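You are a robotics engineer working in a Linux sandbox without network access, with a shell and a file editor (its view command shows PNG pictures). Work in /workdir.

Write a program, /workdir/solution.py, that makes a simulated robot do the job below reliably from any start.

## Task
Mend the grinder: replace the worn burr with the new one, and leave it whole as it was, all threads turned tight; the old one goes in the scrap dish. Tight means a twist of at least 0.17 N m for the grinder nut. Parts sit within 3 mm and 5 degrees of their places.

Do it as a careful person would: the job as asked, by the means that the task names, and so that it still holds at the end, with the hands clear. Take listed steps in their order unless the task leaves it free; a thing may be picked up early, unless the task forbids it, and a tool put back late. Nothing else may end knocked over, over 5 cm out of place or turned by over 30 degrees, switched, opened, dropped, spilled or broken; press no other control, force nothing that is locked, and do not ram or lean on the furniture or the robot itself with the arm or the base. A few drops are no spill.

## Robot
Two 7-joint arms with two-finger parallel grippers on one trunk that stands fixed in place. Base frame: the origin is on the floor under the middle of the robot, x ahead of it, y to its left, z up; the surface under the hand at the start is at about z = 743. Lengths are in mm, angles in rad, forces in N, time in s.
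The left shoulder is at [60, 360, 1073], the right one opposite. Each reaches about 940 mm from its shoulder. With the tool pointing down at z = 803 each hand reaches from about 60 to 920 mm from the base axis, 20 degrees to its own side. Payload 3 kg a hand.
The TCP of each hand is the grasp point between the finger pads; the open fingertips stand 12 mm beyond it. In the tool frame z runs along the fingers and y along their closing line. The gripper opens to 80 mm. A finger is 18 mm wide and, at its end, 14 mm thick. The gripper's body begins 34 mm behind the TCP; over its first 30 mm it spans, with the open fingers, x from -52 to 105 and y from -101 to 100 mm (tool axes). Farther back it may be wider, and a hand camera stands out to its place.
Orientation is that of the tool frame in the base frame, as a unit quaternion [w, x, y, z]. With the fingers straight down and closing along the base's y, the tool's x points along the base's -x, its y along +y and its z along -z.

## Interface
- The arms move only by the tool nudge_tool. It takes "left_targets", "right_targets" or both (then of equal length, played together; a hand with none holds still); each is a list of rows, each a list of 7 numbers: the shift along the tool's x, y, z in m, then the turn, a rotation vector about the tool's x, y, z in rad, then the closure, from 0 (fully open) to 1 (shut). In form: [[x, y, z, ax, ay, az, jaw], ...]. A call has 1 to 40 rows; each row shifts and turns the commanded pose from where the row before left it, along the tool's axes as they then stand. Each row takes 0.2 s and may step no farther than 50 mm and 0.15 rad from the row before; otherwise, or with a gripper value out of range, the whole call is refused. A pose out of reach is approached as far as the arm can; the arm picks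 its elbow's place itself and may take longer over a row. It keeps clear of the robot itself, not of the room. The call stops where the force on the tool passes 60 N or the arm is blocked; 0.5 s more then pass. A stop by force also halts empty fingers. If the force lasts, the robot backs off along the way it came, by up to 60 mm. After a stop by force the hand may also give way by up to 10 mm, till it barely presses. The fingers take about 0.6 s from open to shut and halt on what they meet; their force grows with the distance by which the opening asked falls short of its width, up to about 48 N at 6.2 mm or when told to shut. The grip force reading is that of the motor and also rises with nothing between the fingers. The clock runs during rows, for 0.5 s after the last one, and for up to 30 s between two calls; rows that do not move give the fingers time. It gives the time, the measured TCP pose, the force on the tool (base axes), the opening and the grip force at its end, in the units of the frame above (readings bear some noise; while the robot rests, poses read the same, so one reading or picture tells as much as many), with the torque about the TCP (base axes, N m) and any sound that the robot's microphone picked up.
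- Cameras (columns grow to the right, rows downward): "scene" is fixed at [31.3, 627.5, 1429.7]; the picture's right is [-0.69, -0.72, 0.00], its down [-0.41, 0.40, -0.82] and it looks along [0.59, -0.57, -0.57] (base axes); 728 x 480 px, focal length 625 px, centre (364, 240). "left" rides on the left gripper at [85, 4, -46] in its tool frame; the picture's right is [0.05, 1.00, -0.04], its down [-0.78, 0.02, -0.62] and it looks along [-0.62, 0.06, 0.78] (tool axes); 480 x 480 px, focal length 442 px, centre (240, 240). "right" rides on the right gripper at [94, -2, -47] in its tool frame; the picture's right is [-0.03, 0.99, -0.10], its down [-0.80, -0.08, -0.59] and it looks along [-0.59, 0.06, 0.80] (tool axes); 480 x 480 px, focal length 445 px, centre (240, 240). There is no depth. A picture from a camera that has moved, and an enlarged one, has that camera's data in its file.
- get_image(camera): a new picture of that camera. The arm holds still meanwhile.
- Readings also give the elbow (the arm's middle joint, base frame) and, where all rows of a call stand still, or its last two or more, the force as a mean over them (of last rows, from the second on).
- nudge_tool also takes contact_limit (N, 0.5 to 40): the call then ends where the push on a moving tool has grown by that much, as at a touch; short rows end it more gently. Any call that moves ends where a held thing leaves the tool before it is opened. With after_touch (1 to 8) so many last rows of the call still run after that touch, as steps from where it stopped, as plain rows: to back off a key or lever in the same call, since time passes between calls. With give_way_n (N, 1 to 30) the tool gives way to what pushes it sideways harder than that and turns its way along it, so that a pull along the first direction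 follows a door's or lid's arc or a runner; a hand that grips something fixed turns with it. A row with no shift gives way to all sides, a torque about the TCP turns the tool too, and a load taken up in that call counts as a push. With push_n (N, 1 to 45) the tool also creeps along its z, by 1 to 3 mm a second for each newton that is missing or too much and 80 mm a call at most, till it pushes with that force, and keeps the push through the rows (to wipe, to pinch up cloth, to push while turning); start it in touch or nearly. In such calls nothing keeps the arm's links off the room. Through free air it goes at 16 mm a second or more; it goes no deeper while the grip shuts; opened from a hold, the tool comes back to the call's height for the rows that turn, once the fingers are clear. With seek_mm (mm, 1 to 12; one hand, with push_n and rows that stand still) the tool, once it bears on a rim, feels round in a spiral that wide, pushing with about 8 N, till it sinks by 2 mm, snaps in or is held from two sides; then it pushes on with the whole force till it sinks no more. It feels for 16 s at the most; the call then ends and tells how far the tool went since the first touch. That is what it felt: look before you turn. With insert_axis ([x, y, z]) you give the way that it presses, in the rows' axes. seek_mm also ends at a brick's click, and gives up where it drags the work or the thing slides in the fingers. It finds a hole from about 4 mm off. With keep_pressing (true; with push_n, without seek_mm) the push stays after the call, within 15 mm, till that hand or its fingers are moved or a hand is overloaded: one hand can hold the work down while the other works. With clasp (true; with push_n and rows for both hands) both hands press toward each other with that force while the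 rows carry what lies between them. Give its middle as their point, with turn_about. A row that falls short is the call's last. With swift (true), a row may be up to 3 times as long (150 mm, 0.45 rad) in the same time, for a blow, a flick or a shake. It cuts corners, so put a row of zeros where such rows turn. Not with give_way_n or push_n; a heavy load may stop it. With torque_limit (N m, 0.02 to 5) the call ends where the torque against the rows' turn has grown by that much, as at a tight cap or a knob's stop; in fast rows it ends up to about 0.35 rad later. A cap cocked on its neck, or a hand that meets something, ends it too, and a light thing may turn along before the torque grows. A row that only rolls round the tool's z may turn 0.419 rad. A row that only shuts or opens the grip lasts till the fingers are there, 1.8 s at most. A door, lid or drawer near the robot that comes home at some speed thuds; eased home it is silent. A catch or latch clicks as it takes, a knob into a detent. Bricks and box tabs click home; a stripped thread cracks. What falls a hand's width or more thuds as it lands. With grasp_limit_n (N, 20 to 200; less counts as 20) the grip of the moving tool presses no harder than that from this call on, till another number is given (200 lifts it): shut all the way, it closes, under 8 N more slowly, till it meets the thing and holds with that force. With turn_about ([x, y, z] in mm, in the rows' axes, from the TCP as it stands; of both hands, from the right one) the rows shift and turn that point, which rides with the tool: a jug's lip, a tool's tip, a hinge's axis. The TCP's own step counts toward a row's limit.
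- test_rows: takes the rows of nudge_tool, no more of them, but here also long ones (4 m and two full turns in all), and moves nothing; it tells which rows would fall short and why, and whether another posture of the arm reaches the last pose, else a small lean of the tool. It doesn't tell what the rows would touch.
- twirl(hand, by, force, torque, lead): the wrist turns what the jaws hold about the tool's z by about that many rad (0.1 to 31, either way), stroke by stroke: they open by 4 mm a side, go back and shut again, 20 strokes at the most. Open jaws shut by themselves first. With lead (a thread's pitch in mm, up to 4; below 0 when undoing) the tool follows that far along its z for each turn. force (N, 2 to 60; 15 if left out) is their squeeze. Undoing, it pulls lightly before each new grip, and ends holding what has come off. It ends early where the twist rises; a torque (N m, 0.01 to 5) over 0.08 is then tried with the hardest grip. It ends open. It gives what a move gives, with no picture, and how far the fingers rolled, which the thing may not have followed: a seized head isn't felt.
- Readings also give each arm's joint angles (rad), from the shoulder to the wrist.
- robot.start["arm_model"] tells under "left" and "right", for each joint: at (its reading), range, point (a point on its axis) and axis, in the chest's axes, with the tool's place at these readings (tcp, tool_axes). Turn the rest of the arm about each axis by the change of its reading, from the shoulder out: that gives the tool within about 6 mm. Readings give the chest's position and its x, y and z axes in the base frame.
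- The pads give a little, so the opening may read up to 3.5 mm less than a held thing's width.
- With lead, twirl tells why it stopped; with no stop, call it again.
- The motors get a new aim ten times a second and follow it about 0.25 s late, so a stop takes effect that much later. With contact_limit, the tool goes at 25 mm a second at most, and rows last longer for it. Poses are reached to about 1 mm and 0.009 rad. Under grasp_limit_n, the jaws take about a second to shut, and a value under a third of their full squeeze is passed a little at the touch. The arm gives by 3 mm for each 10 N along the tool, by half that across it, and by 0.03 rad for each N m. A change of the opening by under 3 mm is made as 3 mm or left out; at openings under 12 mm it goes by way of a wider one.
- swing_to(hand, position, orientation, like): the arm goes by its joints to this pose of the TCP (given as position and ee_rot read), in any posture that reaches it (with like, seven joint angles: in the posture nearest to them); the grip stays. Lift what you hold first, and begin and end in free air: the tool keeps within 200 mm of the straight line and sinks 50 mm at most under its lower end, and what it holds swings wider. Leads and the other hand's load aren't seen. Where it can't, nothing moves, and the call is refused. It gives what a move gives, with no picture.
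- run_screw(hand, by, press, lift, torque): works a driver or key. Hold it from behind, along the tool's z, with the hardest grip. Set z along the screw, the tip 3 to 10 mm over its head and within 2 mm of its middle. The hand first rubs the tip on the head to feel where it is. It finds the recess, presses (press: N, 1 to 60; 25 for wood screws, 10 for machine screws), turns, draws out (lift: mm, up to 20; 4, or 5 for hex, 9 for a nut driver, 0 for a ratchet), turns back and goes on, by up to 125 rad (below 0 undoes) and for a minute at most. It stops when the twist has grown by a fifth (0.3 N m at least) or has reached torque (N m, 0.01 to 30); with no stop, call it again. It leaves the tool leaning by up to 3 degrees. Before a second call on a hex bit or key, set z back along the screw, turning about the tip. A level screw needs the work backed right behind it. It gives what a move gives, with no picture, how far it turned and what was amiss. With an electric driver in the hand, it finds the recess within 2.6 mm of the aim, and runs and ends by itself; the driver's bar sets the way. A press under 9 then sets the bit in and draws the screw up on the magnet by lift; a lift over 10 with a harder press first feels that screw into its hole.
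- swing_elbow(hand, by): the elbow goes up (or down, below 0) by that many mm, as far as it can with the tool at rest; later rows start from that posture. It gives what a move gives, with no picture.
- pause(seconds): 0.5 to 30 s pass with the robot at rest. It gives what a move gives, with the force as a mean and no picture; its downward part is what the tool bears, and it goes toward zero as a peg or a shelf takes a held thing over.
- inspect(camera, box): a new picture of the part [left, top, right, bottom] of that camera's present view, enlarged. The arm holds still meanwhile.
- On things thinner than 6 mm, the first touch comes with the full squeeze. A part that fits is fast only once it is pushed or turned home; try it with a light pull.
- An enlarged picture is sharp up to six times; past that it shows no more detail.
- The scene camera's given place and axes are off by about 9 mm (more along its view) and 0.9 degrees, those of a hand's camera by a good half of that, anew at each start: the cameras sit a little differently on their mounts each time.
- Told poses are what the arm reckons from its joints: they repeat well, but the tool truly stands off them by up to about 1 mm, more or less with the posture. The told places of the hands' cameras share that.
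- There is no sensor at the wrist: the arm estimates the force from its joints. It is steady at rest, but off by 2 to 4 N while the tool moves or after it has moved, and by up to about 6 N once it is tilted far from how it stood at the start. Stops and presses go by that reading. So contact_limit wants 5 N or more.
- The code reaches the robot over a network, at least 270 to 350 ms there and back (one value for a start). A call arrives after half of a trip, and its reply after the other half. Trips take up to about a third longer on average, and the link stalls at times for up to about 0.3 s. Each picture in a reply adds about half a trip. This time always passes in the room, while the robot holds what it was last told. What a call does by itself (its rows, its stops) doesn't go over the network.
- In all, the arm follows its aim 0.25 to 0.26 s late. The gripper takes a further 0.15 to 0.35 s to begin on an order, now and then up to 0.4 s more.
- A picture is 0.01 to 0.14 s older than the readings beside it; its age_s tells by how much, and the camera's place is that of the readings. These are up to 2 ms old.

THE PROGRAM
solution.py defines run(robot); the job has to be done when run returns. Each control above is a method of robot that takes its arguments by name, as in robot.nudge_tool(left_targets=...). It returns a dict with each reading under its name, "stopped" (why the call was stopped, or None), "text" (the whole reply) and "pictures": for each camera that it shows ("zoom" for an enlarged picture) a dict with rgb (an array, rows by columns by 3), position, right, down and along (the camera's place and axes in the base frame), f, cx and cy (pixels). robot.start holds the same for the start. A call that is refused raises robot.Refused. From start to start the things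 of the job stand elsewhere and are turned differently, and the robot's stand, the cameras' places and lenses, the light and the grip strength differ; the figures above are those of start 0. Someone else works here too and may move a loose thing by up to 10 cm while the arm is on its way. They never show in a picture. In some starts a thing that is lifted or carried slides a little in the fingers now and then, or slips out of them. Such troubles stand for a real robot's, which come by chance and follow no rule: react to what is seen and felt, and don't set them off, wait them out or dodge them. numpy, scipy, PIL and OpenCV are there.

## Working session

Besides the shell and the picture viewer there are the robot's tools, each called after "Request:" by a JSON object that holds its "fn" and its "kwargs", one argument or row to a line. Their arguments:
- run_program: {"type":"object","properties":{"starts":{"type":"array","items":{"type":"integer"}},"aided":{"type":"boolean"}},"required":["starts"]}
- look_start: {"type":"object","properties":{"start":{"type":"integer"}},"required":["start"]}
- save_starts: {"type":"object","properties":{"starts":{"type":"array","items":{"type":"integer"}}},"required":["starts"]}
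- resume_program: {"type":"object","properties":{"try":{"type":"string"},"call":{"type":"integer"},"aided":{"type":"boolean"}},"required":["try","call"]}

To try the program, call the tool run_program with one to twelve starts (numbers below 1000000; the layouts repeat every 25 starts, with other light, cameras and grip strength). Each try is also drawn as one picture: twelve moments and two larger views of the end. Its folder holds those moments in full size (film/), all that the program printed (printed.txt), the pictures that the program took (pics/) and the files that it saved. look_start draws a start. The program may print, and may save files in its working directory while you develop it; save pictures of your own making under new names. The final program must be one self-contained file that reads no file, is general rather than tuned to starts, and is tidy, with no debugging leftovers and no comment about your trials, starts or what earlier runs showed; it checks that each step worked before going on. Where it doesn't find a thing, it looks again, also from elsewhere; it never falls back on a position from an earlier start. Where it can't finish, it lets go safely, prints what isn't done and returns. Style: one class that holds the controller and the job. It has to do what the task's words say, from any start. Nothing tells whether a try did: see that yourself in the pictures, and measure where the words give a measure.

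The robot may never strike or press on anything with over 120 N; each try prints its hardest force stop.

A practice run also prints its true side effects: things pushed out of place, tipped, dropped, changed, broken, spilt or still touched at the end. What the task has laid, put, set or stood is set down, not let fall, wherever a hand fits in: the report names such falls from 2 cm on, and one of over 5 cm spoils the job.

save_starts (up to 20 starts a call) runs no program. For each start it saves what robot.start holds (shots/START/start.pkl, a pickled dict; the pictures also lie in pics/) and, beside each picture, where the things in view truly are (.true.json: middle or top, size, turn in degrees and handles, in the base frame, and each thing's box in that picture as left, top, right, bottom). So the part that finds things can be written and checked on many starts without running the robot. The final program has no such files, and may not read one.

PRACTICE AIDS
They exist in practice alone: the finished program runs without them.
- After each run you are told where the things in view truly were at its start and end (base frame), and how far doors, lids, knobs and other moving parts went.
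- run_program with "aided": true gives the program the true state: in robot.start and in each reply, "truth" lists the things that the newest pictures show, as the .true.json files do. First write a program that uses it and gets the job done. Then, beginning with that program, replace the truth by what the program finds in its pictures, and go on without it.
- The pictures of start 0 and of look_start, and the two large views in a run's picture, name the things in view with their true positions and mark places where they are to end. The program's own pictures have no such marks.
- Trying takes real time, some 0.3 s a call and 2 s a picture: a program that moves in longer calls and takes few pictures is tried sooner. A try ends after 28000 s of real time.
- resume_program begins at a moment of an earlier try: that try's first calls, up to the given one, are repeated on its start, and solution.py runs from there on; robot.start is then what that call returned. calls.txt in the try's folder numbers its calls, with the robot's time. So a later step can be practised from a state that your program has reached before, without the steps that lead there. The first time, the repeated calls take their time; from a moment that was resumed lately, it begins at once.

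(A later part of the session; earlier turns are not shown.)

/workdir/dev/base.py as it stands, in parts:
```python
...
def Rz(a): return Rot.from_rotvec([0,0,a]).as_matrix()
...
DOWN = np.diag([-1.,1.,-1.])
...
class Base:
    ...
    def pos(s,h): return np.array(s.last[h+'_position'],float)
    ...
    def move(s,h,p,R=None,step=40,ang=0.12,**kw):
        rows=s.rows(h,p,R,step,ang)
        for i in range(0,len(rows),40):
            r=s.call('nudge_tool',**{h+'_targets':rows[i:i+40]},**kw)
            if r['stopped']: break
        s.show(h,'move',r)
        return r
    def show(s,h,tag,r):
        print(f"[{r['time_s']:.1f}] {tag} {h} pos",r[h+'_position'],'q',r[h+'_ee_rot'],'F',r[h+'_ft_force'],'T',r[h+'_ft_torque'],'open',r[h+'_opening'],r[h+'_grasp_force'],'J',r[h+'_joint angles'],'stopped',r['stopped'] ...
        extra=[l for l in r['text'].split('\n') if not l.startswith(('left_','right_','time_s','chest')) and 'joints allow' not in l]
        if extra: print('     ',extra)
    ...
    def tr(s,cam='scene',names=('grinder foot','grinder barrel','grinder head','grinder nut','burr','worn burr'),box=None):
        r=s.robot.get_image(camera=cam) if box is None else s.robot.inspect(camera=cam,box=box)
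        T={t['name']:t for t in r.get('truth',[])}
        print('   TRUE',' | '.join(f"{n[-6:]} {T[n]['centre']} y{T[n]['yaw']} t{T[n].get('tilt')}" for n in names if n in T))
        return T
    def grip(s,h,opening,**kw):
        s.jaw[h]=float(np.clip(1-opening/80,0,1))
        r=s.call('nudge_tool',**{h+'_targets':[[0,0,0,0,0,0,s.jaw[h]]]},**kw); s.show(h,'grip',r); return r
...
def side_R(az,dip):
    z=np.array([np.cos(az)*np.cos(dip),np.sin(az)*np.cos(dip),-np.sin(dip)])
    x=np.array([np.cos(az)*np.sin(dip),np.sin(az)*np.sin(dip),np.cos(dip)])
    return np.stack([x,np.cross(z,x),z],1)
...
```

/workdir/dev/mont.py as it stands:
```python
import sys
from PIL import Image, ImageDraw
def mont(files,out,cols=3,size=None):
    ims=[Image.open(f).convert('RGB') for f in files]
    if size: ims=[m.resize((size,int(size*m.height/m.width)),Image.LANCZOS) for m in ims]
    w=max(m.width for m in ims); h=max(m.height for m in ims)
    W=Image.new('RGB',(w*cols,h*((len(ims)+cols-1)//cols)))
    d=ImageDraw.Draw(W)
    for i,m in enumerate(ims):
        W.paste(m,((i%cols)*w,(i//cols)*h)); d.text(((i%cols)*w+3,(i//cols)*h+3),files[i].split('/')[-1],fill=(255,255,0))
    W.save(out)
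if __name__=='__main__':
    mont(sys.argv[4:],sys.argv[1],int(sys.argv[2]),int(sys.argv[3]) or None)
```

View /workdir/pics/a.png

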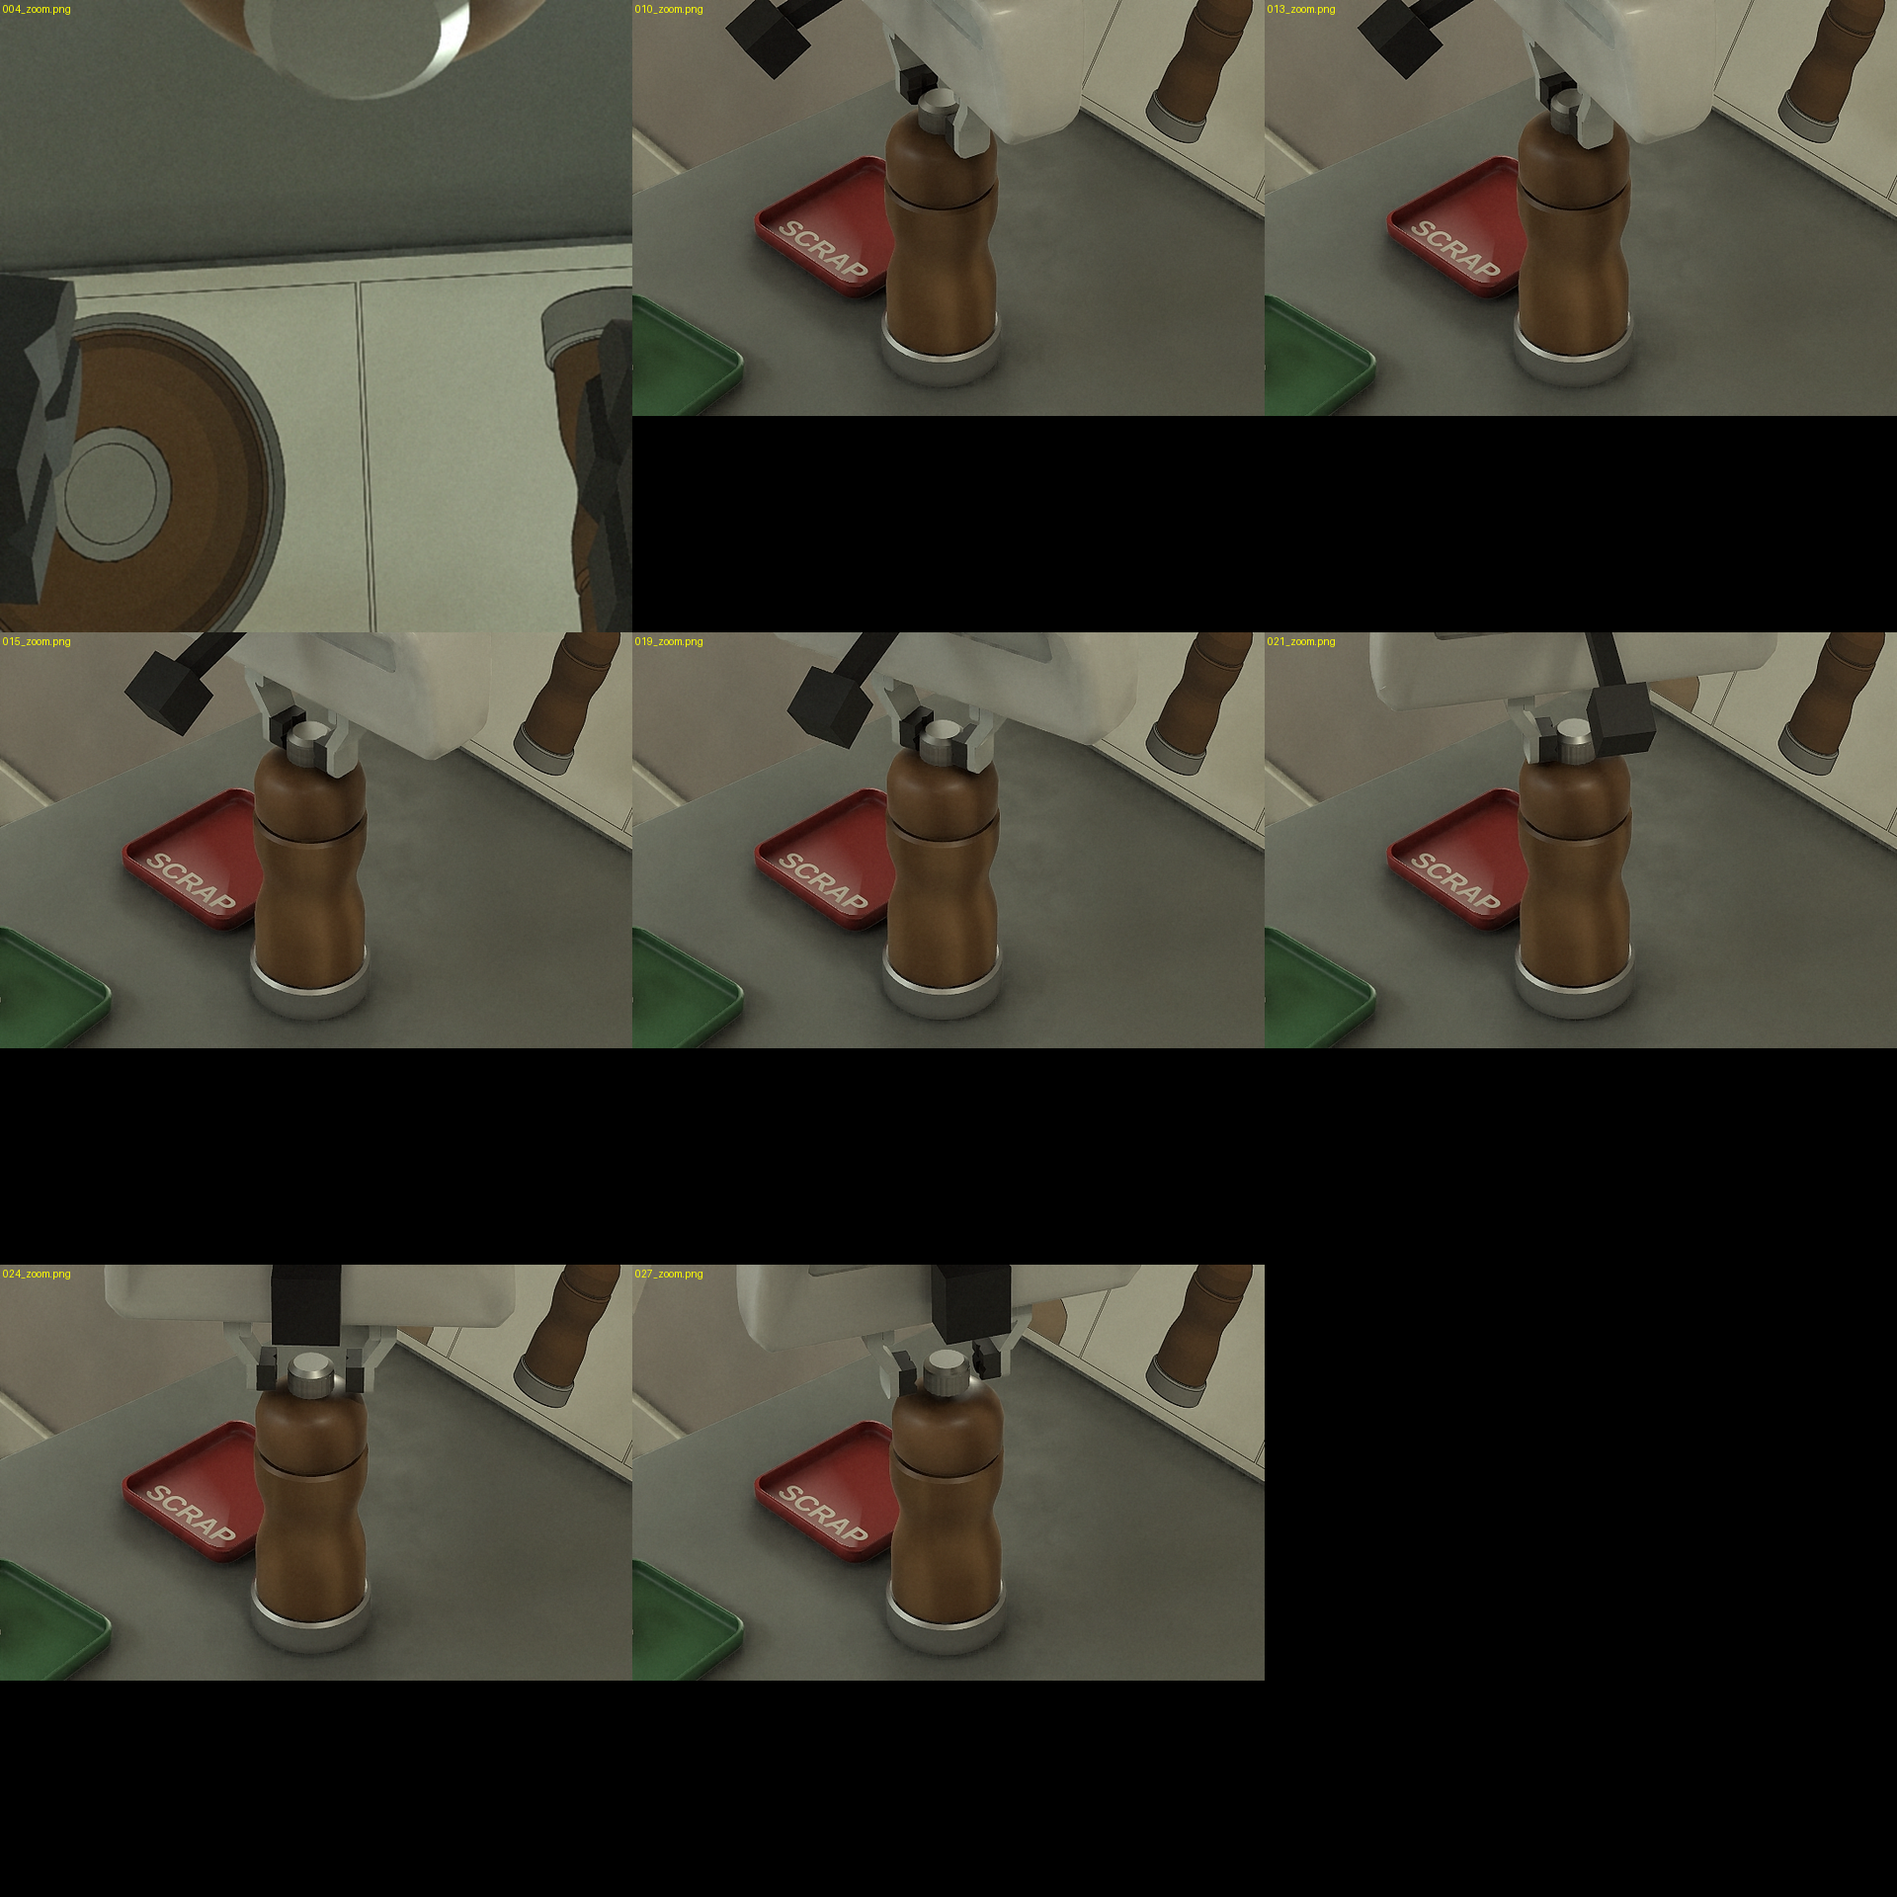

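View /workdir/pics/b.png

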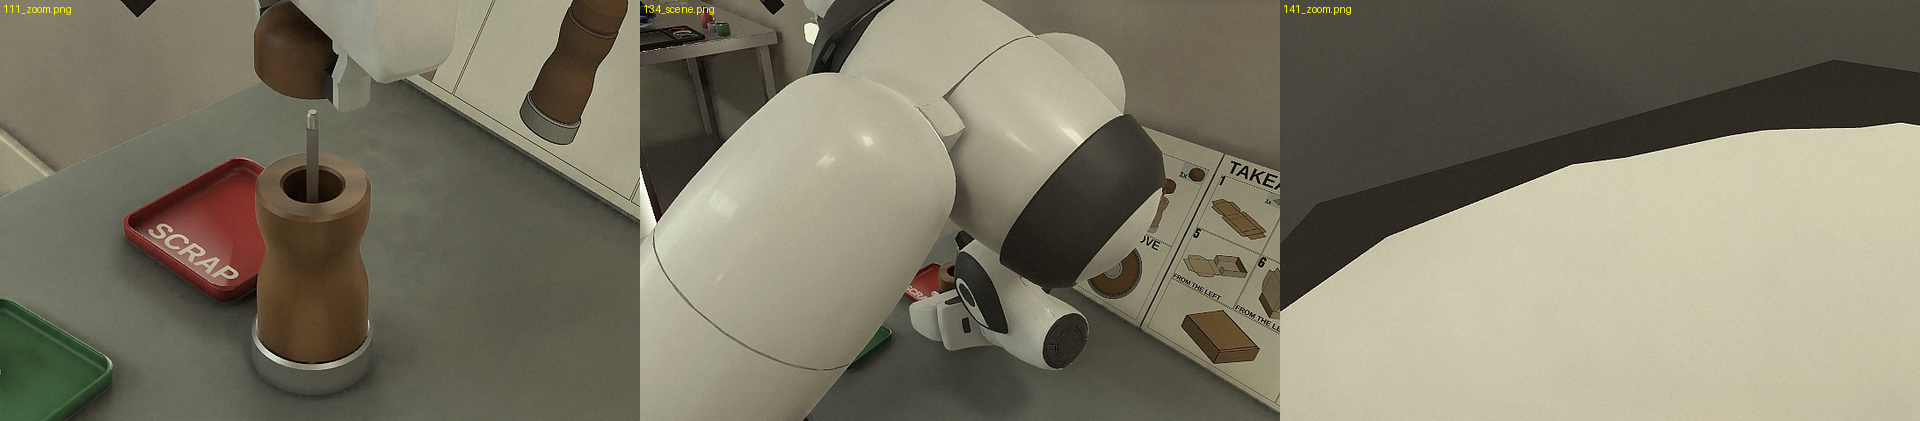

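```bash
cd /workdir/runs/009_start12/pics; rm /workdir/pics/a.png; python3 ../../../dev/mont.py /workdir/pics/a.png 5 380 089_zoom.png 094_right.png 098_right.png 101_right.png 102_zoom.png 112_right.png 118_right.png 122_right.png 125_right.png 127_right.png 130_right.png 139_right.png 146_right.png 150_right.png 152_right.png
```

```text
(no output)
```

View /workdir/pics/a.png

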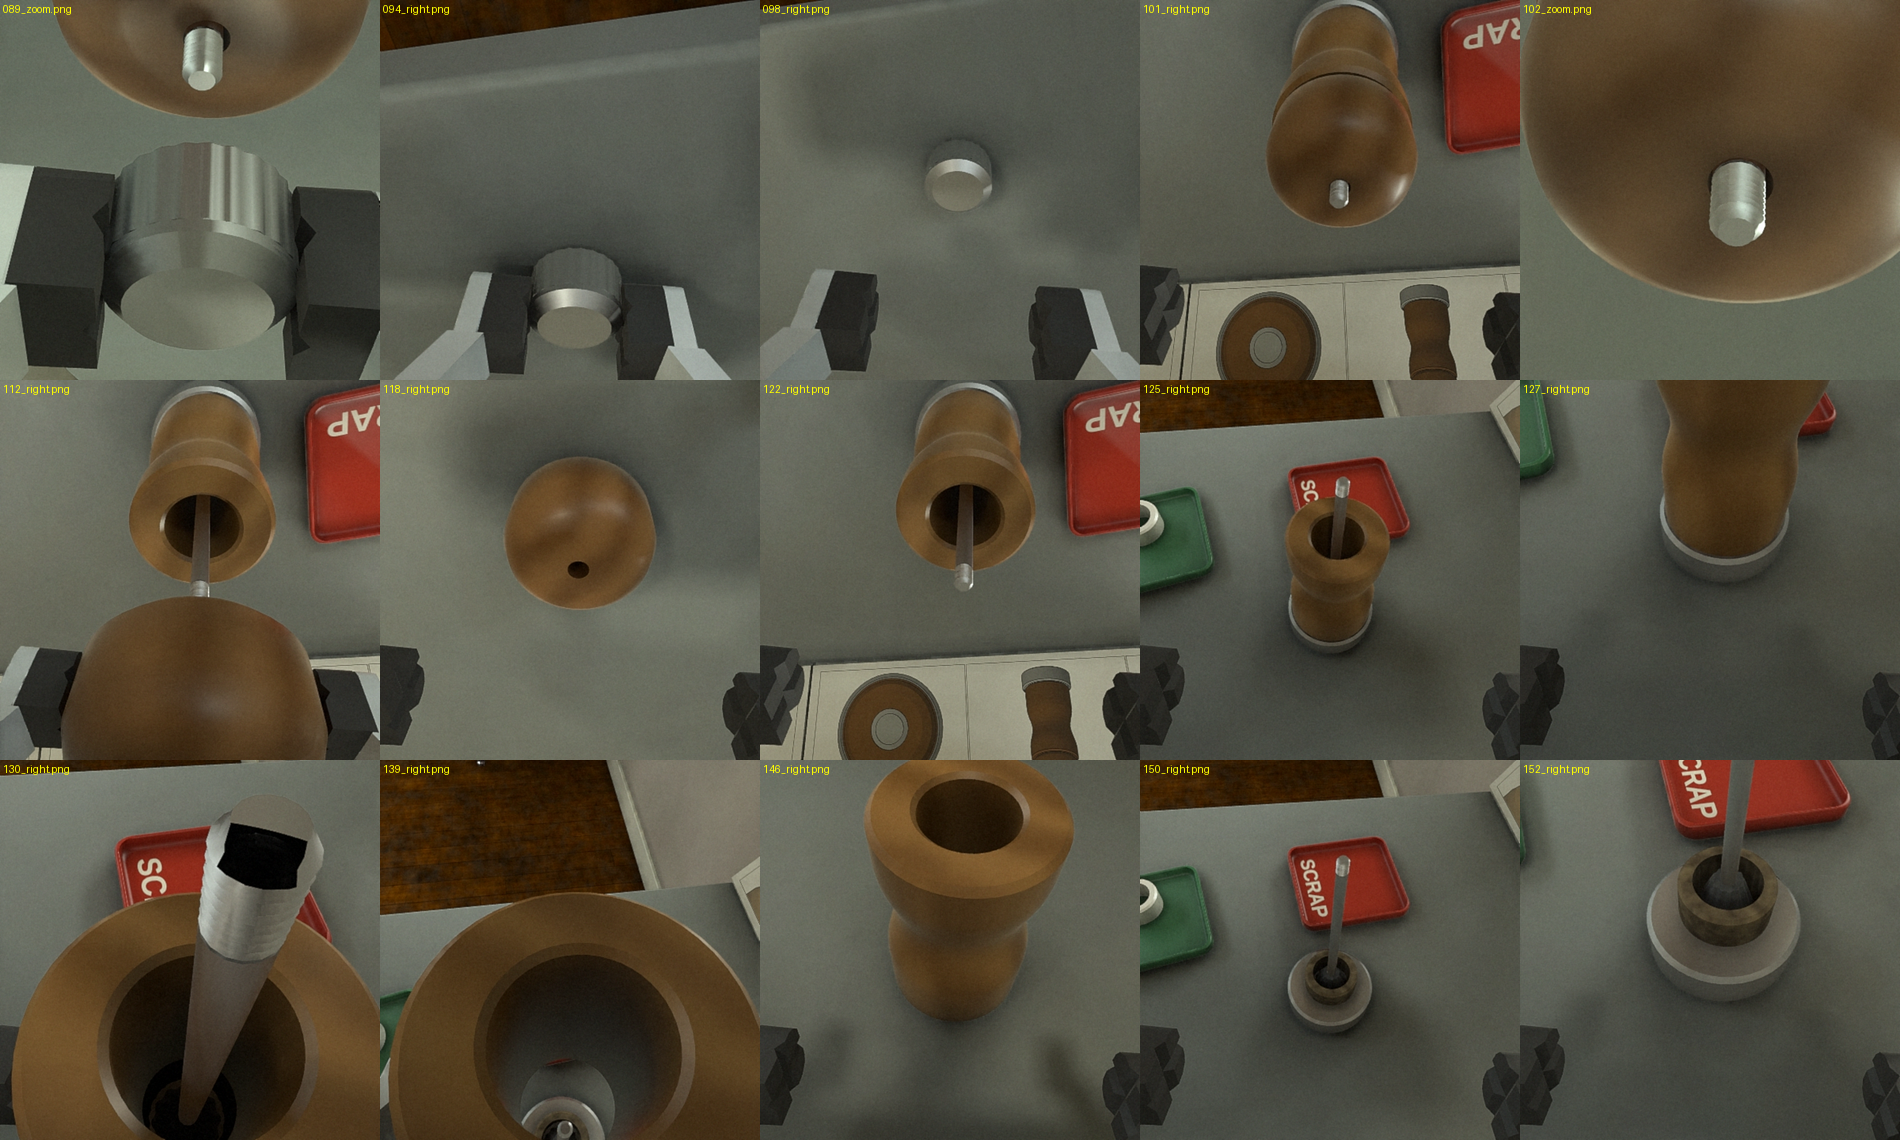

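```bash
cd /workdir; tail -1 runs/009_start12/calls.txt; sed -i "s/'stopped',r\['stopped'\])/'STOP '+r['stopped'][:70] if r['stopped'] else '')/; s/and 'joints allow' not in l\]/and 'joints allow' not in l and l!=r['stopped']]/; s/'J',r\[h+'_joint angles'\]/'J',np.round(r[h+'_joint angles'],1)/" dev/base.py; cat > dev/p1.py <<'EOF'
def run(robot):
    b=Base(robot); h='right'; Z=738
    G=np.array([512.,26,Z])
    S=lambda d,az=90: side_R(np.radians(az),np.radians(d))
    for d in (15,22,30,38,46):
        b.move(h,G+[0,-90,55],S(d))
        b.move(h,G+[0,-90,5],S(d),step=3,contact_limit=6)
        print('DIP',d,'height',b.pos(h)[2]-Z)
        b.move(h,G+[0,-90,55],S(d))
    R=S(22)
    b.move(h,G+[0,-60,36],R)
    b.move(h,G+[0,-1,36],R,step=10)
    b.tr(cam=h)
    b.grip(h,0,grasp_limit_n=25)
    b.move(h,G+[0,-1,60],R,step=5); b.tr(cam=h)
    b.move(h,G+[0,-1,200],R,step=20); b.tr(cam=h)
    b.move(h,[521,143,Z+200],S(45))
    b.move(h,[521,143,Z+45],S(45))
    b.move(h,[521,143,Z+10],S(45),step=2,contact_limit=6); b.tr(cam=h)
    b.grip(h,50); b.tr(cam=h)
    b.move(h,[521,143,Z+200],S(45))
    b.move(h,[336,95-50,Z+200],S(45))
    b.move(h,[336,95-50,Z+70],S(45)); b.tr(cam=h)
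    b.grip(h,56)
    b.move(h,[336,95,Z+45],S(45))
    b.move(h,[336,95,Z+22],S(45),step=3,contact_limit=6); b.tr(cam=h)
    b.grip(h,0)
    b.move(h,[336,95,Z+200],S(45)); b.tr(cam=h)
    b.move(h,G+[0,0,200],S(45)); b.tr(cam=h)
    b.move(h,G+[0,0,90],S(45),step=10); b.tr(cam=h)
    b.move(h,G+[0,0,75],S(22),step=10); b.tr(cam=h)
    b.move(h,G+[0,0,34],S(22),step=2,contact_limit=5); b.tr(cam=h)
    b.grip(h,50); b.tr(cam=h)
    b.move(h,G+[0,-80,60],S(22)); b.tr(cam=h)
EOF
cat dev/base.py dev/p1.py > solution.py
```

```text
131 324.9 s get_image
```

Request:
{"fn": "resume_program", "kwargs": {
  "try": "009_start12",
  "call": 131,
  "aided": true
}}

```text
start 12: the program ran to its end; ended at 402 s after 52 calls; force stops 3, the hardest at 93 N; side effects: mill foot is still touched; picture: runs/010_start12/film.png
truly, at the start (base frame, mm): grinder foot middle [513.0, 28.0, 818.0], turned -41.0 degrees; burr middle [336.0, 95.0, 751.0], turned -8.0 degrees; grinder barrel middle [513.0, 28.0, 806.0], turned -41.0 degrees; grinder head middle [513.0, 28.0, 868.0], turned -41.0 degrees; grinder nut middle [513.0, 28.0, 897.0], turned -41.0 degrees; mill scrap top [521.0, 143.0, 742.0], turned -74.0 degrees; scrap dish middle [521.0, 143.0, 744.0], turned -74.0 degrees; box leaflet middle [913.0, -312.0, 874.0], turned -78.0 degrees; grinder leaflet middle [825.0, 114.0, 874.0], turned -78.0 degrees; spares dish middle [347.0, 82.0, 744.0], turned -67.0 degrees
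truly, at the end (base frame, mm): grinder foot middle [490.0, -65.0, 818.0], turned 0.0 degrees; burr middle [523.0, 33.0, 747.0], turned -7.0 degrees; worn burr middle [524.0, 139.0, 751.0], turned 34.0 degrees; mill scrap top [521.0, 143.0, 742.0], turned -74.0 degrees; scrap dish middle [521.0, 143.0, 744.0], turned -74.0 degrees; spares dish middle [347.0, 82.0, 744.0], turned -67.0 degrees; grinder leaflet middle [825.0, 114.0, 874.0], turned -78.0 degrees
.3, 95.0, 760.6] q [-0.27, 0.655, 0.652, 0.271] F [1.7, 1.9, 1.4] T [-0.37, 0.12, 0.25] open 38.1 22.7 J [0.4 0.6 0.5 2.2 2.3 0.3 0.1] 
[388.5] move right pos [336.8, 94.6, 937.5] q [-0.271, 0.653, 0.653, 0.27] F [-0.5, 0.6, 0.7] T [-0.19, -0.05, -0.07] open 38.1 22.2 J [0.  0.2 1.  2.4 1.7 0.3 0.9] 
   TRUE burr [336.0, 95.0, 929.0] y-9.0 t0
[390.8] move right pos [512.0, 26.8, 938.6] q [-0.271, 0.652, 0.654, 0.271] F [-0.6, 0.6, 1.5] T [-0.28, -0.11, -0.12] open 38.1 22.0 J [-0.1  0.3  0.8  2.2  1.2  0.4  1.1] 
   TRUE r foot [490.0, -61.0, 818.0] y-1.0 t0 | burr [512.0, 27.0, 929.0] y-9.0 t0 | n burr [524.0, 139.0, 751.0] y34.0 t0
[394.4] move right pos [512.7, 27.0, 848.1] q [-0.259, 0.66, 0.657, 0.257] F [-0.2, 0.5, 2.1] T [-0.22, -0.14, -0.14] open 38.1 22.3 J [-0.   0.6  0.7  2.2  1.2  0.3  1. ] STOP stopped in row 12 (right hand): the force on the tool passed its limit
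      ['stops so far: 1, the hardest at 78 N']
   TRUE burr [513.0, 27.0, 839.0] y-9.0 t2 | n burr [524.0, 139.0, 751.0] y34.0 t0
[396.2] move right pos [517.6, 24.9, 854.1] q [-0.256, 0.635, 0.667, 0.292] F [1.4, 0.9, 5.9] T [-0.78, 0.3, 0.16] open 38.1 22.6 J [-0.1  0.6  0.8  2.2  1.3  0.3  0.8] STOP stopped in row 3 (right hand): the force on the tool passed its limit 
      ['stops so far: 2, the hardest at 93 N']
   TRUE burr [515.0, 29.0, 845.0] y-7.0 t4 | n burr [524.0, 139.0, 751.0] y34.0 t0
[398.0] move right pos [514.7, 29.0, 854.6] q [-0.256, 0.631, 0.668, 0.298] F [0.2, 2.2, 3.0] T [-0.41, -0.04, 0.02] open 38.1 22.6 J [-0.1  0.6  0.8  2.2  1.3  0.3  0.8] STOP stopped in row 2 (right hand): the force on the tool changed by as muc
      ['stops so far: 2, the hardest at 93 N']
   TRUE burr [515.0, 30.0, 845.0] y-7.0 t5 | n burr [524.0, 139.0, 751.0] y34.0 t0
[399.9] grip right pos [514.5, 29.3, 854.8] q [-0.259, 0.632, 0.667, 0.298] F [-0.2, 2.2, 3.0] T [-0.43, -0.04, -0.12] open 50.3 0.0 J [-0.1  0.6  0.8  2.2  1.3  0.3  0.8] 
      ['heard: thud', 'stops so far: 2, the hardest at 93 N']
   TRUE burr [523.0, 33.0, 747.0] y-7.0 t0 | n burr [524.0, 139.0, 751.0] y34.0 t0
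[401.6] move right pos [518.2, 8.2, 859.7] q [-0.253, 0.627, 0.673, 0.3] F [0.7, 1.2, 6.9] T [-0.59, 0.15, 0.0] open 50.3 0.0 J [-0.2  0.6  0.8  2.2  1.3  0.3  0.8] STOP stopped in row 3 (right hand): the force on the tool passed its limit 
      ['stops so far: 3, the hardest at 93 N']
   TRUE r foot [490.0, -65.0, 818.0] y0.0 t0 | burr [523.0, 33.0, 747.0] y-7.0 t0 | n burr [524.0, 139.0, 751.0] y34.0 t0
```

```bash
cd /workdir; cat runs/010*/printed.txt | grep -E "DIP|TRUE|STOP|grip" | sed 's/ q \[[^]]*\]//; s/ J \[[^]]*\]//' | cut -c1-200; python3 dev/mont.py pics/a.png 6 320 $(ls runs/010*/pics/*.png | tail -14)
```

```text
[327.7] move right pos [512.9, -64.1, 777.4] F [2.8, 1.0, 0.6] T [-0.19, -0.04, 0.37] open 79.9 0.1 STOP stopped in row 8 (right hand): the force on the tool changed by as muc
DIP 15 height 39.39999999999998
[332.8] move right pos [511.8, -63.7, 769.8] F [1.3, 2.0, 1.7] T [-0.31, -0.06, 0.17] open 79.9 0.0 STOP stopped in row 10 (right hand): the force on the tool changed by as mu
DIP 22 height 31.799999999999955
[338.6] move right pos [512.8, -63.2, 760.8] F [0.9, 0.5, 2.4] T [-0.3, -0.04, 0.22] open 79.9 0.0 STOP stopped in row 13 (right hand): the force on the tool changed by as mu
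DIP 30 height 22.799999999999955
[344.6] move right pos [512.9, -63.8, 753.2] F [-0.3, 1.9, 2.1] T [-0.37, -0.08, -0.02] open 79.9 0.3 STOP stopped in row 15 (right hand): the force on the tool changed by as mu
DIP 38 height 15.200000000000045
[350.7] move right pos [512.3, -64.2, 753.7] F [0.8, 0.2, 1.5] T [-0.18, -0.02, 0.08] open 79.9 1.1 STOP stopped in row 15 (right hand): the force on the tool changed by as mu
DIP 46 height 15.700000000000045
   TRUE r foot [512.0, 26.0, 818.0] y22.0 t0 | n burr [512.0, 27.0, 768.0] y21.0 t0
[358.9] grip right pos [511.0, 25.1, 773.7] F [1.2, -0.8, 1.0] T [-0.18, 0.05, 0.17] open 38.4 22.6 
   TRUE r foot [511.0, 26.0, 818.0] y23.0 t0 | n burr [512.0, 26.0, 792.0] y24.0 t0
   TRUE r foot [511.0, 26.0, 818.0] y23.0 t0 | n burr [512.0, 27.0, 932.0] y23.0 t0
[370.7] move right pos [521.4, 142.9, 763.4] F [0.1, 0.2, 1.2] T [-0.19, -0.07, -0.01] open 38.4 22.8 STOP stopped in row 13 (right hand): the force on the tool changed by as mu
   TRUE n burr [521.0, 142.0, 758.0] y22.0 t23
[372.5] grip right pos [520.9, 142.5, 763.4] F [0.3, -0.5, 0.7] T [-0.23, -0.05, 0.14] open 50.3 0.0 
   TRUE n burr [524.0, 139.0, 751.0] y34.0 t0
   TRUE burr [336.0, 95.0, 751.0] y-8.0 t0
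[380.3] grip right pos [335.8, 44.9, 808.1] F [0.8, 0.5, 0.5] T [-0.13, 0.05, 0.09] open 56.4 0.0 
   TRUE burr [336.0, 95.0, 751.0] y-8.0 t0
[386.7] grip right pos [335.3, 95.0, 760.6] F [1.7, 1.9, 1.4] T [-0.37, 0.12, 0.25] open 38.1 22.7 
   TRUE burr [336.0, 95.0, 929.0] y-9.0 t0
   TRUE r foot [490.0, -61.0, 818.0] y-1.0 t0 | burr [512.0, 27.0, 929.0] y-9.0 t0 | n burr [524.0, 139.0, 751.0] y34.0 t0
[394.4] move right pos [512.7, 27.0, 848.1] F [-0.2, 0.5, 2.1] T [-0.22, -0.14, -0.14] open 38.1 22.3 STOP stopped in row 12 (right hand): the force on the tool passed its limit
   TRUE burr [513.0, 27.0, 839.0] y-9.0 t2 | n burr [524.0, 139.0, 751.0] y34.0 t0
[396.2] move right pos [517.6, 24.9, 854.1] F [1.4, 0.9, 5.9] T [-0.78, 0.3, 0.16] open 38.1 22.6 STOP stopped in row 3 (right hand): the force on the tool passed its limit 
   TRUE burr [515.0, 29.0, 845.0] y-7.0 t4 | n burr [524.0, 139.0, 751.0] y34.0 t0
[398.0] move right pos [514.7, 29.0, 854.6] F [0.2, 2.2, 3.0] T [-0.41, -0.04, 0.02] open 38.1 22.6 STOP stopped in row 2 (right hand): the force on the tool changed by as muc
   TRUE burr [515.0, 30.0, 845.0] y-7.0 t5 | n burr [524.0, 139.0, 751.0] y34.0 t0
[399.9] grip right pos [514.5, 29.3, 854.8] F [-0.2, 2.2, 3.0] T [-0.43, -0.04, -0.12] open 50.3 0.0 
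   TRUE burr [523.0, 33.0, 747.0] y-7.0 t0 | n burr [524.0, 139.0, 751.0] y34.0 t0
[401.6] move right pos [518.2, 8.2, 859.7] F [0.7, 1.2, 6.9] T [-0.59, 0.15, 0.0] open 50.3 0.0 STOP stopped in row 3 (right hand): the force on the tool passed its limit 
   TRUE r foot [490.0, -65.0, 818.0] y0.0 t0 | burr [523.0, 33.0, 747.0] y-7.0 t0 | n burr [524.0, 139.0, 751.0] y34.0 t0
```

View /workdir/pics/a.png

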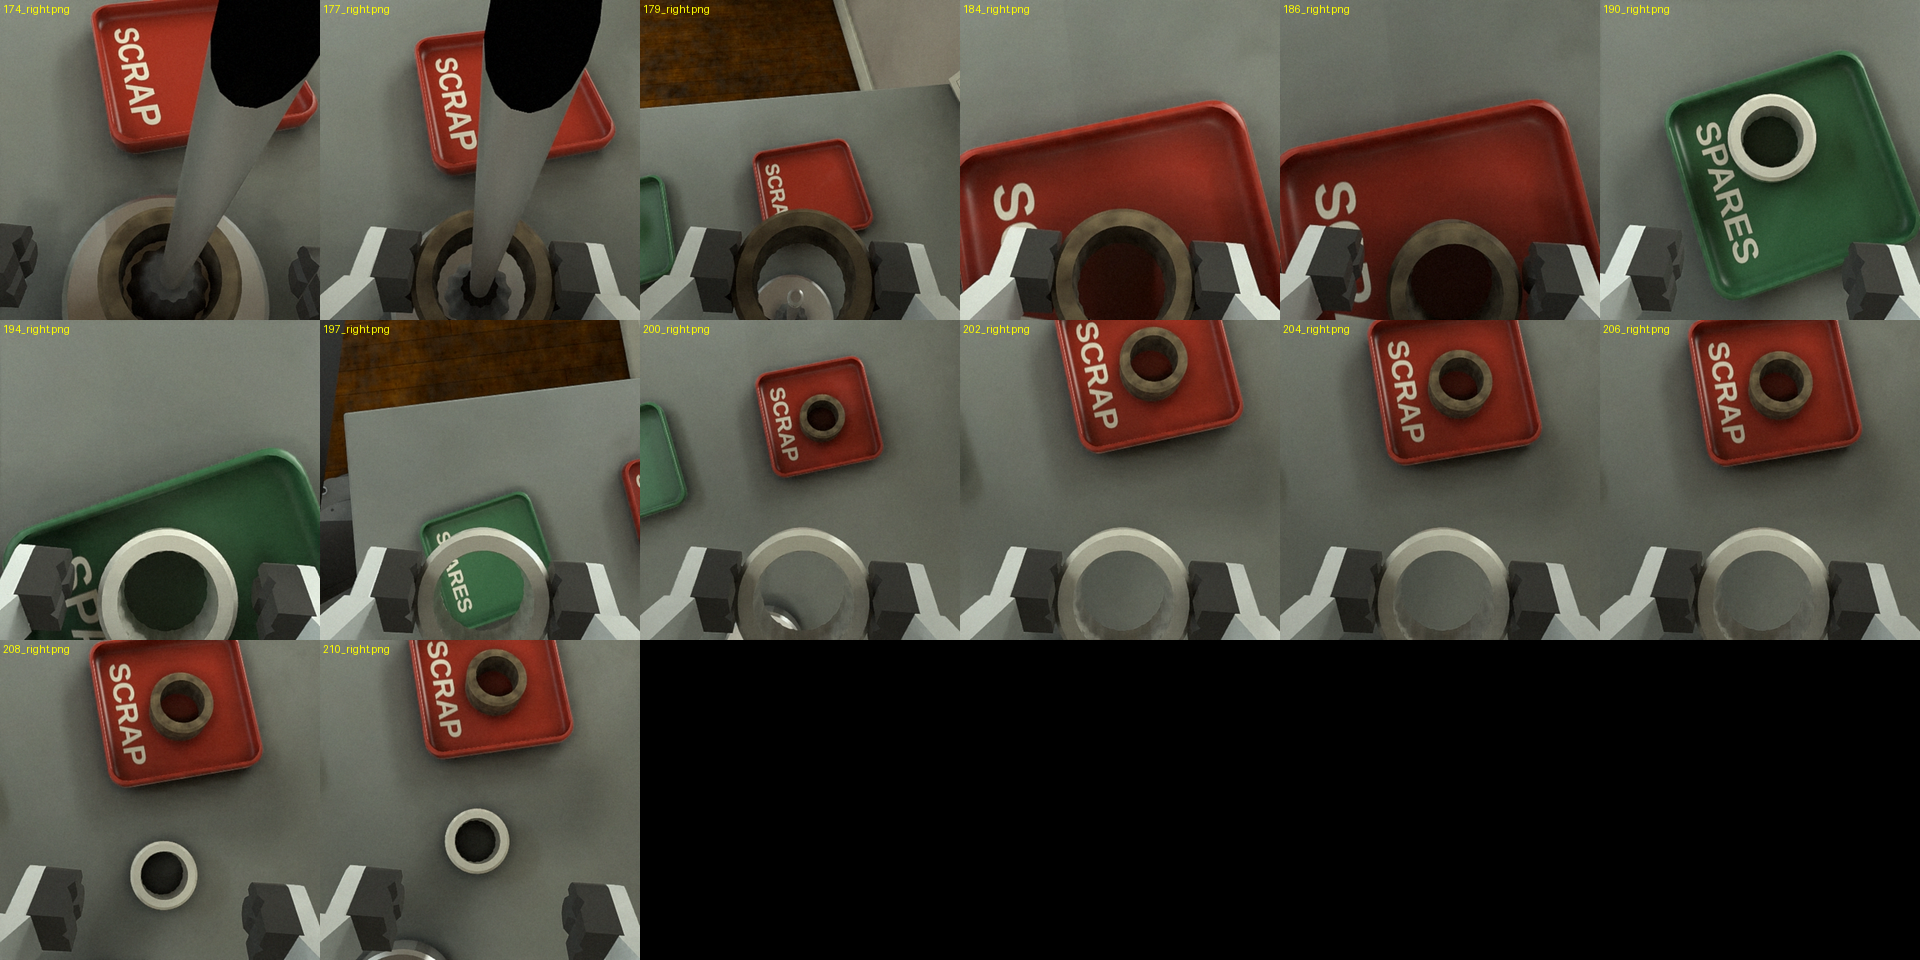

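```bash
cd /workdir; grep -E "^1(4[6-9]|5[0-9]|6[0-3]) " runs/010_start12/calls.txt | tr '\n' ';'; ls runs/010_start12/film; cat > dev/p1.py <<'EOF'
def run(robot):
    b=Base(robot); h='right'; Z=738; b.jaw[h]=1
    S=lambda d,az=90: side_R(np.radians(az),np.radians(d))
    b.move('left',[500,330,1000],side_R(np.radians(-90),np.radians(15)))
    b.move(h,[521,143,Z+200],S(45)); b.tr(cam='left')
    b.move(h,[521,143,Z+90],S(45)); b.tr(cam='left')
    b.move(h,[521,143,Z+45],S(45)); b.tr(cam='left')
    b.move(h,[521,143,Z+26],S(45)); b.tr(cam='left')
    b.move(h,[521,143,Z+200],S(45)); b.tr(cam='left')
EOF
cat dev/base.py dev/p1.py > solution.py
```

```text
146 351.7 s nudge_tool;147 353.3 s nudge_tool;148 355.3 s nudge_tool;149 355.6 s get_image;150 358.9 s nudge_tool;151 360.8 s nudge_tool;152 361.0 s get_image;153 363.4 s nudge_tool;154 363.7 s get_image;155 365.4 s nudge_tool;156 367.2 s nudge_tool;157 370.7 s nudge_tool;158 371.0 s get_image;159 372.5 s nudge_tool;160 372.9 s get_image;161 374.9 s nudge_tool;162 377.1 s nudge_tool;163 378.7 s nudge_tool;00_240s.png
01_254s.png
02_268s.png
03_282s.png
04_299s.png
05_316s.png
06_316s.png
07_333s.png
08_351s.png
09_371s.png
10_391s.png
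11_402s.png
```

Request:
{"fn": "resume_program", "kwargs": {
  "try": "010_start12",
  "call": 154,
  "aided": true
}}

```text
start 12: the program ran to its end; ended at 378 s after 11 calls; force stops 1, the hardest at 60 N; side effects: mill worn is still touched; picture: runs/011_start12/film.png
truly, at the start (base frame, mm): grinder foot middle [513.0, 28.0, 818.0], turned -41.0 degrees; burr middle [336.0, 95.0, 751.0], turned -8.0 degrees; grinder barrel middle [513.0, 28.0, 806.0], turned -41.0 degrees; grinder head middle [513.0, 28.0, 868.0], turned -41.0 degrees; grinder nut middle [513.0, 28.0, 897.0], turned -41.0 degrees; mill scrap top [521.0, 143.0, 742.0], turned -74.0 degrees; scrap dish middle [521.0, 143.0, 744.0], turned -74.0 degrees; box leaflet middle [913.0, -312.0, 874.0], turned -78.0 degrees; grinder leaflet middle [825.0, 114.0, 874.0], turned -78.0 degrees; spares dish middle [347.0, 82.0, 744.0], turned -67.0 degrees
truly, at the end (base frame, mm): grinder foot middle [486.0, -50.0, 818.0], turned -6.0 degrees; burr middle [336.0, 95.0, 751.0], turned -8.0 degrees; worn burr middle [519.0, 140.0, 918.0], turned 17.0 degrees; mill scrap top [521.0, 143.0, 742.0], turned -74.0 degrees; scrap dish middle [521.0, 143.0, 744.0], turned -74.0 degrees; spares dish middle [347.0, 82.0, 744.0], turned -67.0 degrees; grinder leaflet middle [825.0, 114.0, 874.0], turned -78.0 degrees
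[368.7] move left pos [499.8, 329.6, 1000.0] q [0.433, 0.561, -0.56, 0.43] F [0.4, -1.7, 1.5] T [0.09, -0.25, 0.08] open 79.9 0.0 J [-0.1  0.1 -0.2  2.4  1.1  1.6  0.6] 
[370.4] move right pos [521.4, 142.2, 937.8] q [-0.267, 0.654, 0.654, 0.27] F [1.5, -0.4, 0.6] T [-0.11, 0.01, 0.14] open 37.7 22.0 J [0.3 0.5 0.6 2.  1.  0.3 1.4] 
   TRUE r foot [511.0, 26.0, 818.0] y23.0 t0 | burr [336.0, 95.0, 751.0] y-8.0 t0 | n burr [521.0, 137.0, 920.0] y20.0 t23
[372.2] move right pos [521.4, 141.7, 828.9] q [-0.258, 0.661, 0.657, 0.256] F [3.9, -5.0, -0.8] T [0.14, 0.29, 0.24] open 37.7 22.1 J [0.3 0.7 0.6 1.9 1.1 0.2 1.2] 
   TRUE r foot [507.0, 13.0, 818.0] y24.0 t0 | barrel [619.0, -376.0, 786.0] y19.0 t0 | r head [440.0, -399.0, 759.0] y22.0 t0 | er nut [369.0, -331.0, 746.0] y-144.0 t0 | burr [336.0, 95.0, 751.0] y-8.0 t0 | n burr [519.0, 139.0, 812.0] y21.0 t24
[374.0] move right pos [520.1, 146.7, 801.7] q [-0.275, 0.649, 0.653, 0.278] F [0.4, 1.7, 0.3] T [-0.23, 0.02, 0.09] open 37.7 22.0 J [0.2 0.9 0.7 1.8 1.2 0.2 1. ] STOP stopped in row 2 (right hand): the force on the tool passed its limit 
      ['stops so far: 1, the hardest at 60 N']
   TRUE r foot [486.0, -50.0, 818.0] y-6.0 t0 | barrel [619.0, -376.0, 786.0] y19.0 t0 | burr [336.0, 95.0, 751.0] y-8.0 t0 | n burr [519.0, 142.0, 785.0] y21.0 t22
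[375.4] move right pos [521.5, 144.2, 768.2] q [-0.275, 0.651, 0.654, 0.27] F [-0.6, -0.2, 8.3] T [-0.06, -0.05, -0.14] open 37.4 21.6 J [0.2 0.9 0.7 1.8 1.2 0.2 1. ] 
      ['stops so far: 1, the hardest at 60 N']
   TRUE r foot [486.0, -50.0, 818.0] y-6.0 t0 | barrel [619.0, -376.0, 786.0] y19.0 t0 | burr [336.0, 95.0, 751.0] y-8.0 t0 | n burr [521.0, 140.0, 751.0] y18.0 t0
[377.7] move right pos [518.5, 144.1, 934.3] q [-0.268, 0.655, 0.653, 0.271] F [0.5, 0.5, -1.1] T [-0.16, -0.03, 0.06] open 37.4 21.5 J [0.3 0.5 0.6 2.  1.1 0.3 1.4] 
      ['stops so far: 1, the hardest at 60 N']
   TRUE r foot [486.0, -50.0, 818.0] y-6.0 t0 | burr [336.0, 95.0, 751.0] y-8.0 t0 | n burr [519.0, 140.0, 918.0] y17.0 t1
```

```bash
cd /workdir; cat runs/011*/printed.txt | grep -E "TRUE" | cut -c1-200; python3 dev/mont.py pics/a.png 5 300 $(ls runs/011*/pics/*.png | tail -5)
```

```text
   TRUE r foot [511.0, 26.0, 818.0] y23.0 t0 | burr [336.0, 95.0, 751.0] y-8.0 t0 | n burr [521.0, 137.0, 920.0] y20.0 t23
   TRUE r foot [507.0, 13.0, 818.0] y24.0 t0 | barrel [619.0, -376.0, 786.0] y19.0 t0 | r head [440.0, -399.0, 759.0] y22.0 t0 | er nut [369.0, -331.0, 746.0] y-144.0 t0 | burr [336.0, 95.0, 751.0] y-
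   TRUE r foot [486.0, -50.0, 818.0] y-6.0 t0 | barrel [619.0, -376.0, 786.0] y19.0 t0 | burr [336.0, 95.0, 751.0] y-8.0 t0 | n burr [519.0, 142.0, 785.0] y21.0 t22
   TRUE r foot [486.0, -50.0, 818.0] y-6.0 t0 | barrel [619.0, -376.0, 786.0] y19.0 t0 | burr [336.0, 95.0, 751.0] y-8.0 t0 | n burr [521.0, 140.0, 751.0] y18.0 t0
   TRUE r foot [486.0, -50.0, 818.0] y-6.0 t0 | burr [336.0, 95.0, 751.0] y-8.0 t0 | n burr [519.0, 140.0, 918.0] y17.0 t1
```

View /workdir/pics/a.png

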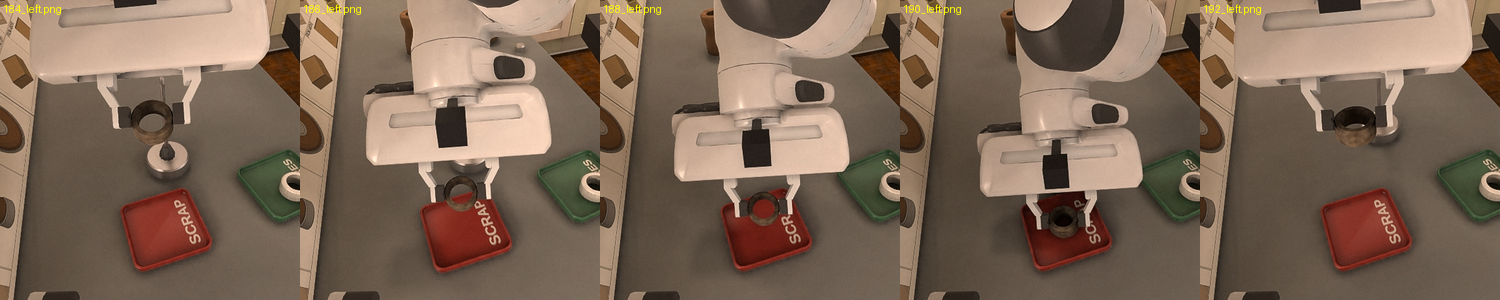

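```bash
cd /workdir; cat > dev/p1.py <<'EOF'
def run(robot):
    b=Base(robot); h='right'; Z=738; b.jaw[h]=1
    S=lambda d,az=90: side_R(np.radians(az),np.radians(d))
    G=np.array([511.,26,Z]); W=np.array([510.,-160,Z]); up=lambda z: np.array([0,0,z])
    b.move('left',[560,330,1000],side_R(np.radians(-100),np.radians(5)))
    b.move(h,W+up(200),S(38)); b.move(h,W+up(35),S(38))
    b.move(h,W+up(17),S(38),step=2,contact_limit=10); b.tr(cam=h)
    b.grip(h,60); b.move(h,W+up(70),S(38)); b.move(h,W+up(90),DOWN)
    p=np.array(b.tr(cam=h)['worn burr']['centre'])
    b.move(h,p+up(6),DOWN); b.grip(h,0); b.move(h,W+up(200),DOWN)
    b.move(h,[521,150,Z+200],Rz(0.0)@DOWN); b.move(h,[521,150,Z+30]); b.move(h,[521,150,Z+15],step=2,contact_limit=6)
    b.grip(h,60); b.move(h,[521,150,Z+200]); b.move(h,[336,95,Z+200],DOWN); b.move(h,[336,95,Z+80],DOWN)
    p=np.array(b.tr(cam=h)['burr']['centre'])
    b.move(h,p+up(6),DOWN); b.grip(h,0); b.move(h,[336,95,Z+200],DOWN); b.move(h,W+up(200),DOWN); b.move(h,W+up(25),DOWN); b.move(h,W+up(10),DOWN,step=2,contact_limit=6)
    b.grip(h,60); b.move(h,W+up(90),DOWN); b.move(h,W+[0,-40,70],S(36))
    p=np.array(b.tr(cam=h)['burr']['centre']); p[2]=Z
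    b.move(h,p+[0,-2,40],S(36)); b.move(h,p+[0,-2,19],S(36),step=5); b.grip(h,0); b.move(h,W+up(200),S(22)); b.tr(cam=h)
    b.move(h,G+[0,-2,200],S(22)); b.tr(cam=h)
    b.move(h,G+[0,-2,75],S(22),step=5,contact_limit=6); b.tr(cam=h)
    b.move(h,G+[0,-2,36],S(22),step=2,contact_limit=10); b.tr(cam=h)
    b.grip(h,60); b.move(h,G+[0,-80,60],S(22)); b.tr(cam=h)
    B=np.array([619.,-376,Z])
    b.move(h,G+[0,-80,200],S(22)); b.jaw[h]=0; b.move(h,B+[0,-70,200],S(12)); b.move(h,B+[0,-70,47],S(12)); B[:2]=b.tr(cam=h)['grinder barrel']['centre'][:2]
    b.move(h,B+[0,-4,47],S(12),step=10); b.grip(h,0,grasp_limit_n=200); b.tr(cam=h); b.move(h,B+[0,-4,225],S(12)); b.tr(cam=h)
    b.move(h,G+[0,-4,225],S(12)); b.tr(cam=h); b.tr(cam='left')
    b.move(h,G+[0,-4,105],S(12),step=5,contact_limit=6); b.tr(cam='left')
    b.move(h,G+[0,-4,62],S(12),step=2,contact_limit=6); b.tr(cam='left')
    b.grip(h,80); b.move(h,G+[0,-80,70],S(12)); b.tr(cam=h)
    b.move(h,G+[0,-80,230],S(12)); H=np.array([440.,-399,Z]); b.move(h,H+up(230),DOWN); b.move(h,H+up(100),DOWN); H[:2]=b.tr(cam=h)['grinder head']['centre'][:2]
    b.fine(h,H+up(22),DOWN,n=1); b.grip(h,0); b.move(h,H+up(210),DOWN); b.move(h,G+up(210),DOWN); T=b.tr(cam=h)
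    G[:2]=T['grinder foot']['centre'][:2]
    b.fine(h,G+up(188),DOWN); b.tr(cam=h); b.tr(cam='left')
    b.move(h,G+up(125),DOWN,step=2,contact_limit=6); b.tr(cam='left')
    b.grip(h,80); b.move(h,G+up(210),DOWN); b.tr(cam=h)
    N=np.array([369.,-331,Z]); b.move(h,N+up(210),DOWN); b.jaw[h]=0.5; b.move(h,N+up(70),DOWN); N[:2]=b.tr(cam=h)['grinder nut']['centre'][:2]
    b.fine(h,N+up(14),DOWN,n=1); b.grip(h,0); b.move(h,N+up(200),DOWN); b.move(h,G+up(200),DOWN); T=b.tr(cam=h)
    G[:2]=T['grinder foot']['centre'][:2]
    b.fine(h,G+up(180),DOWN); b.tr(cam=h); b.tr(cam='left')
EOF
cat dev/base.py dev/p1.py > solution.py
```

```text
(no output)
```

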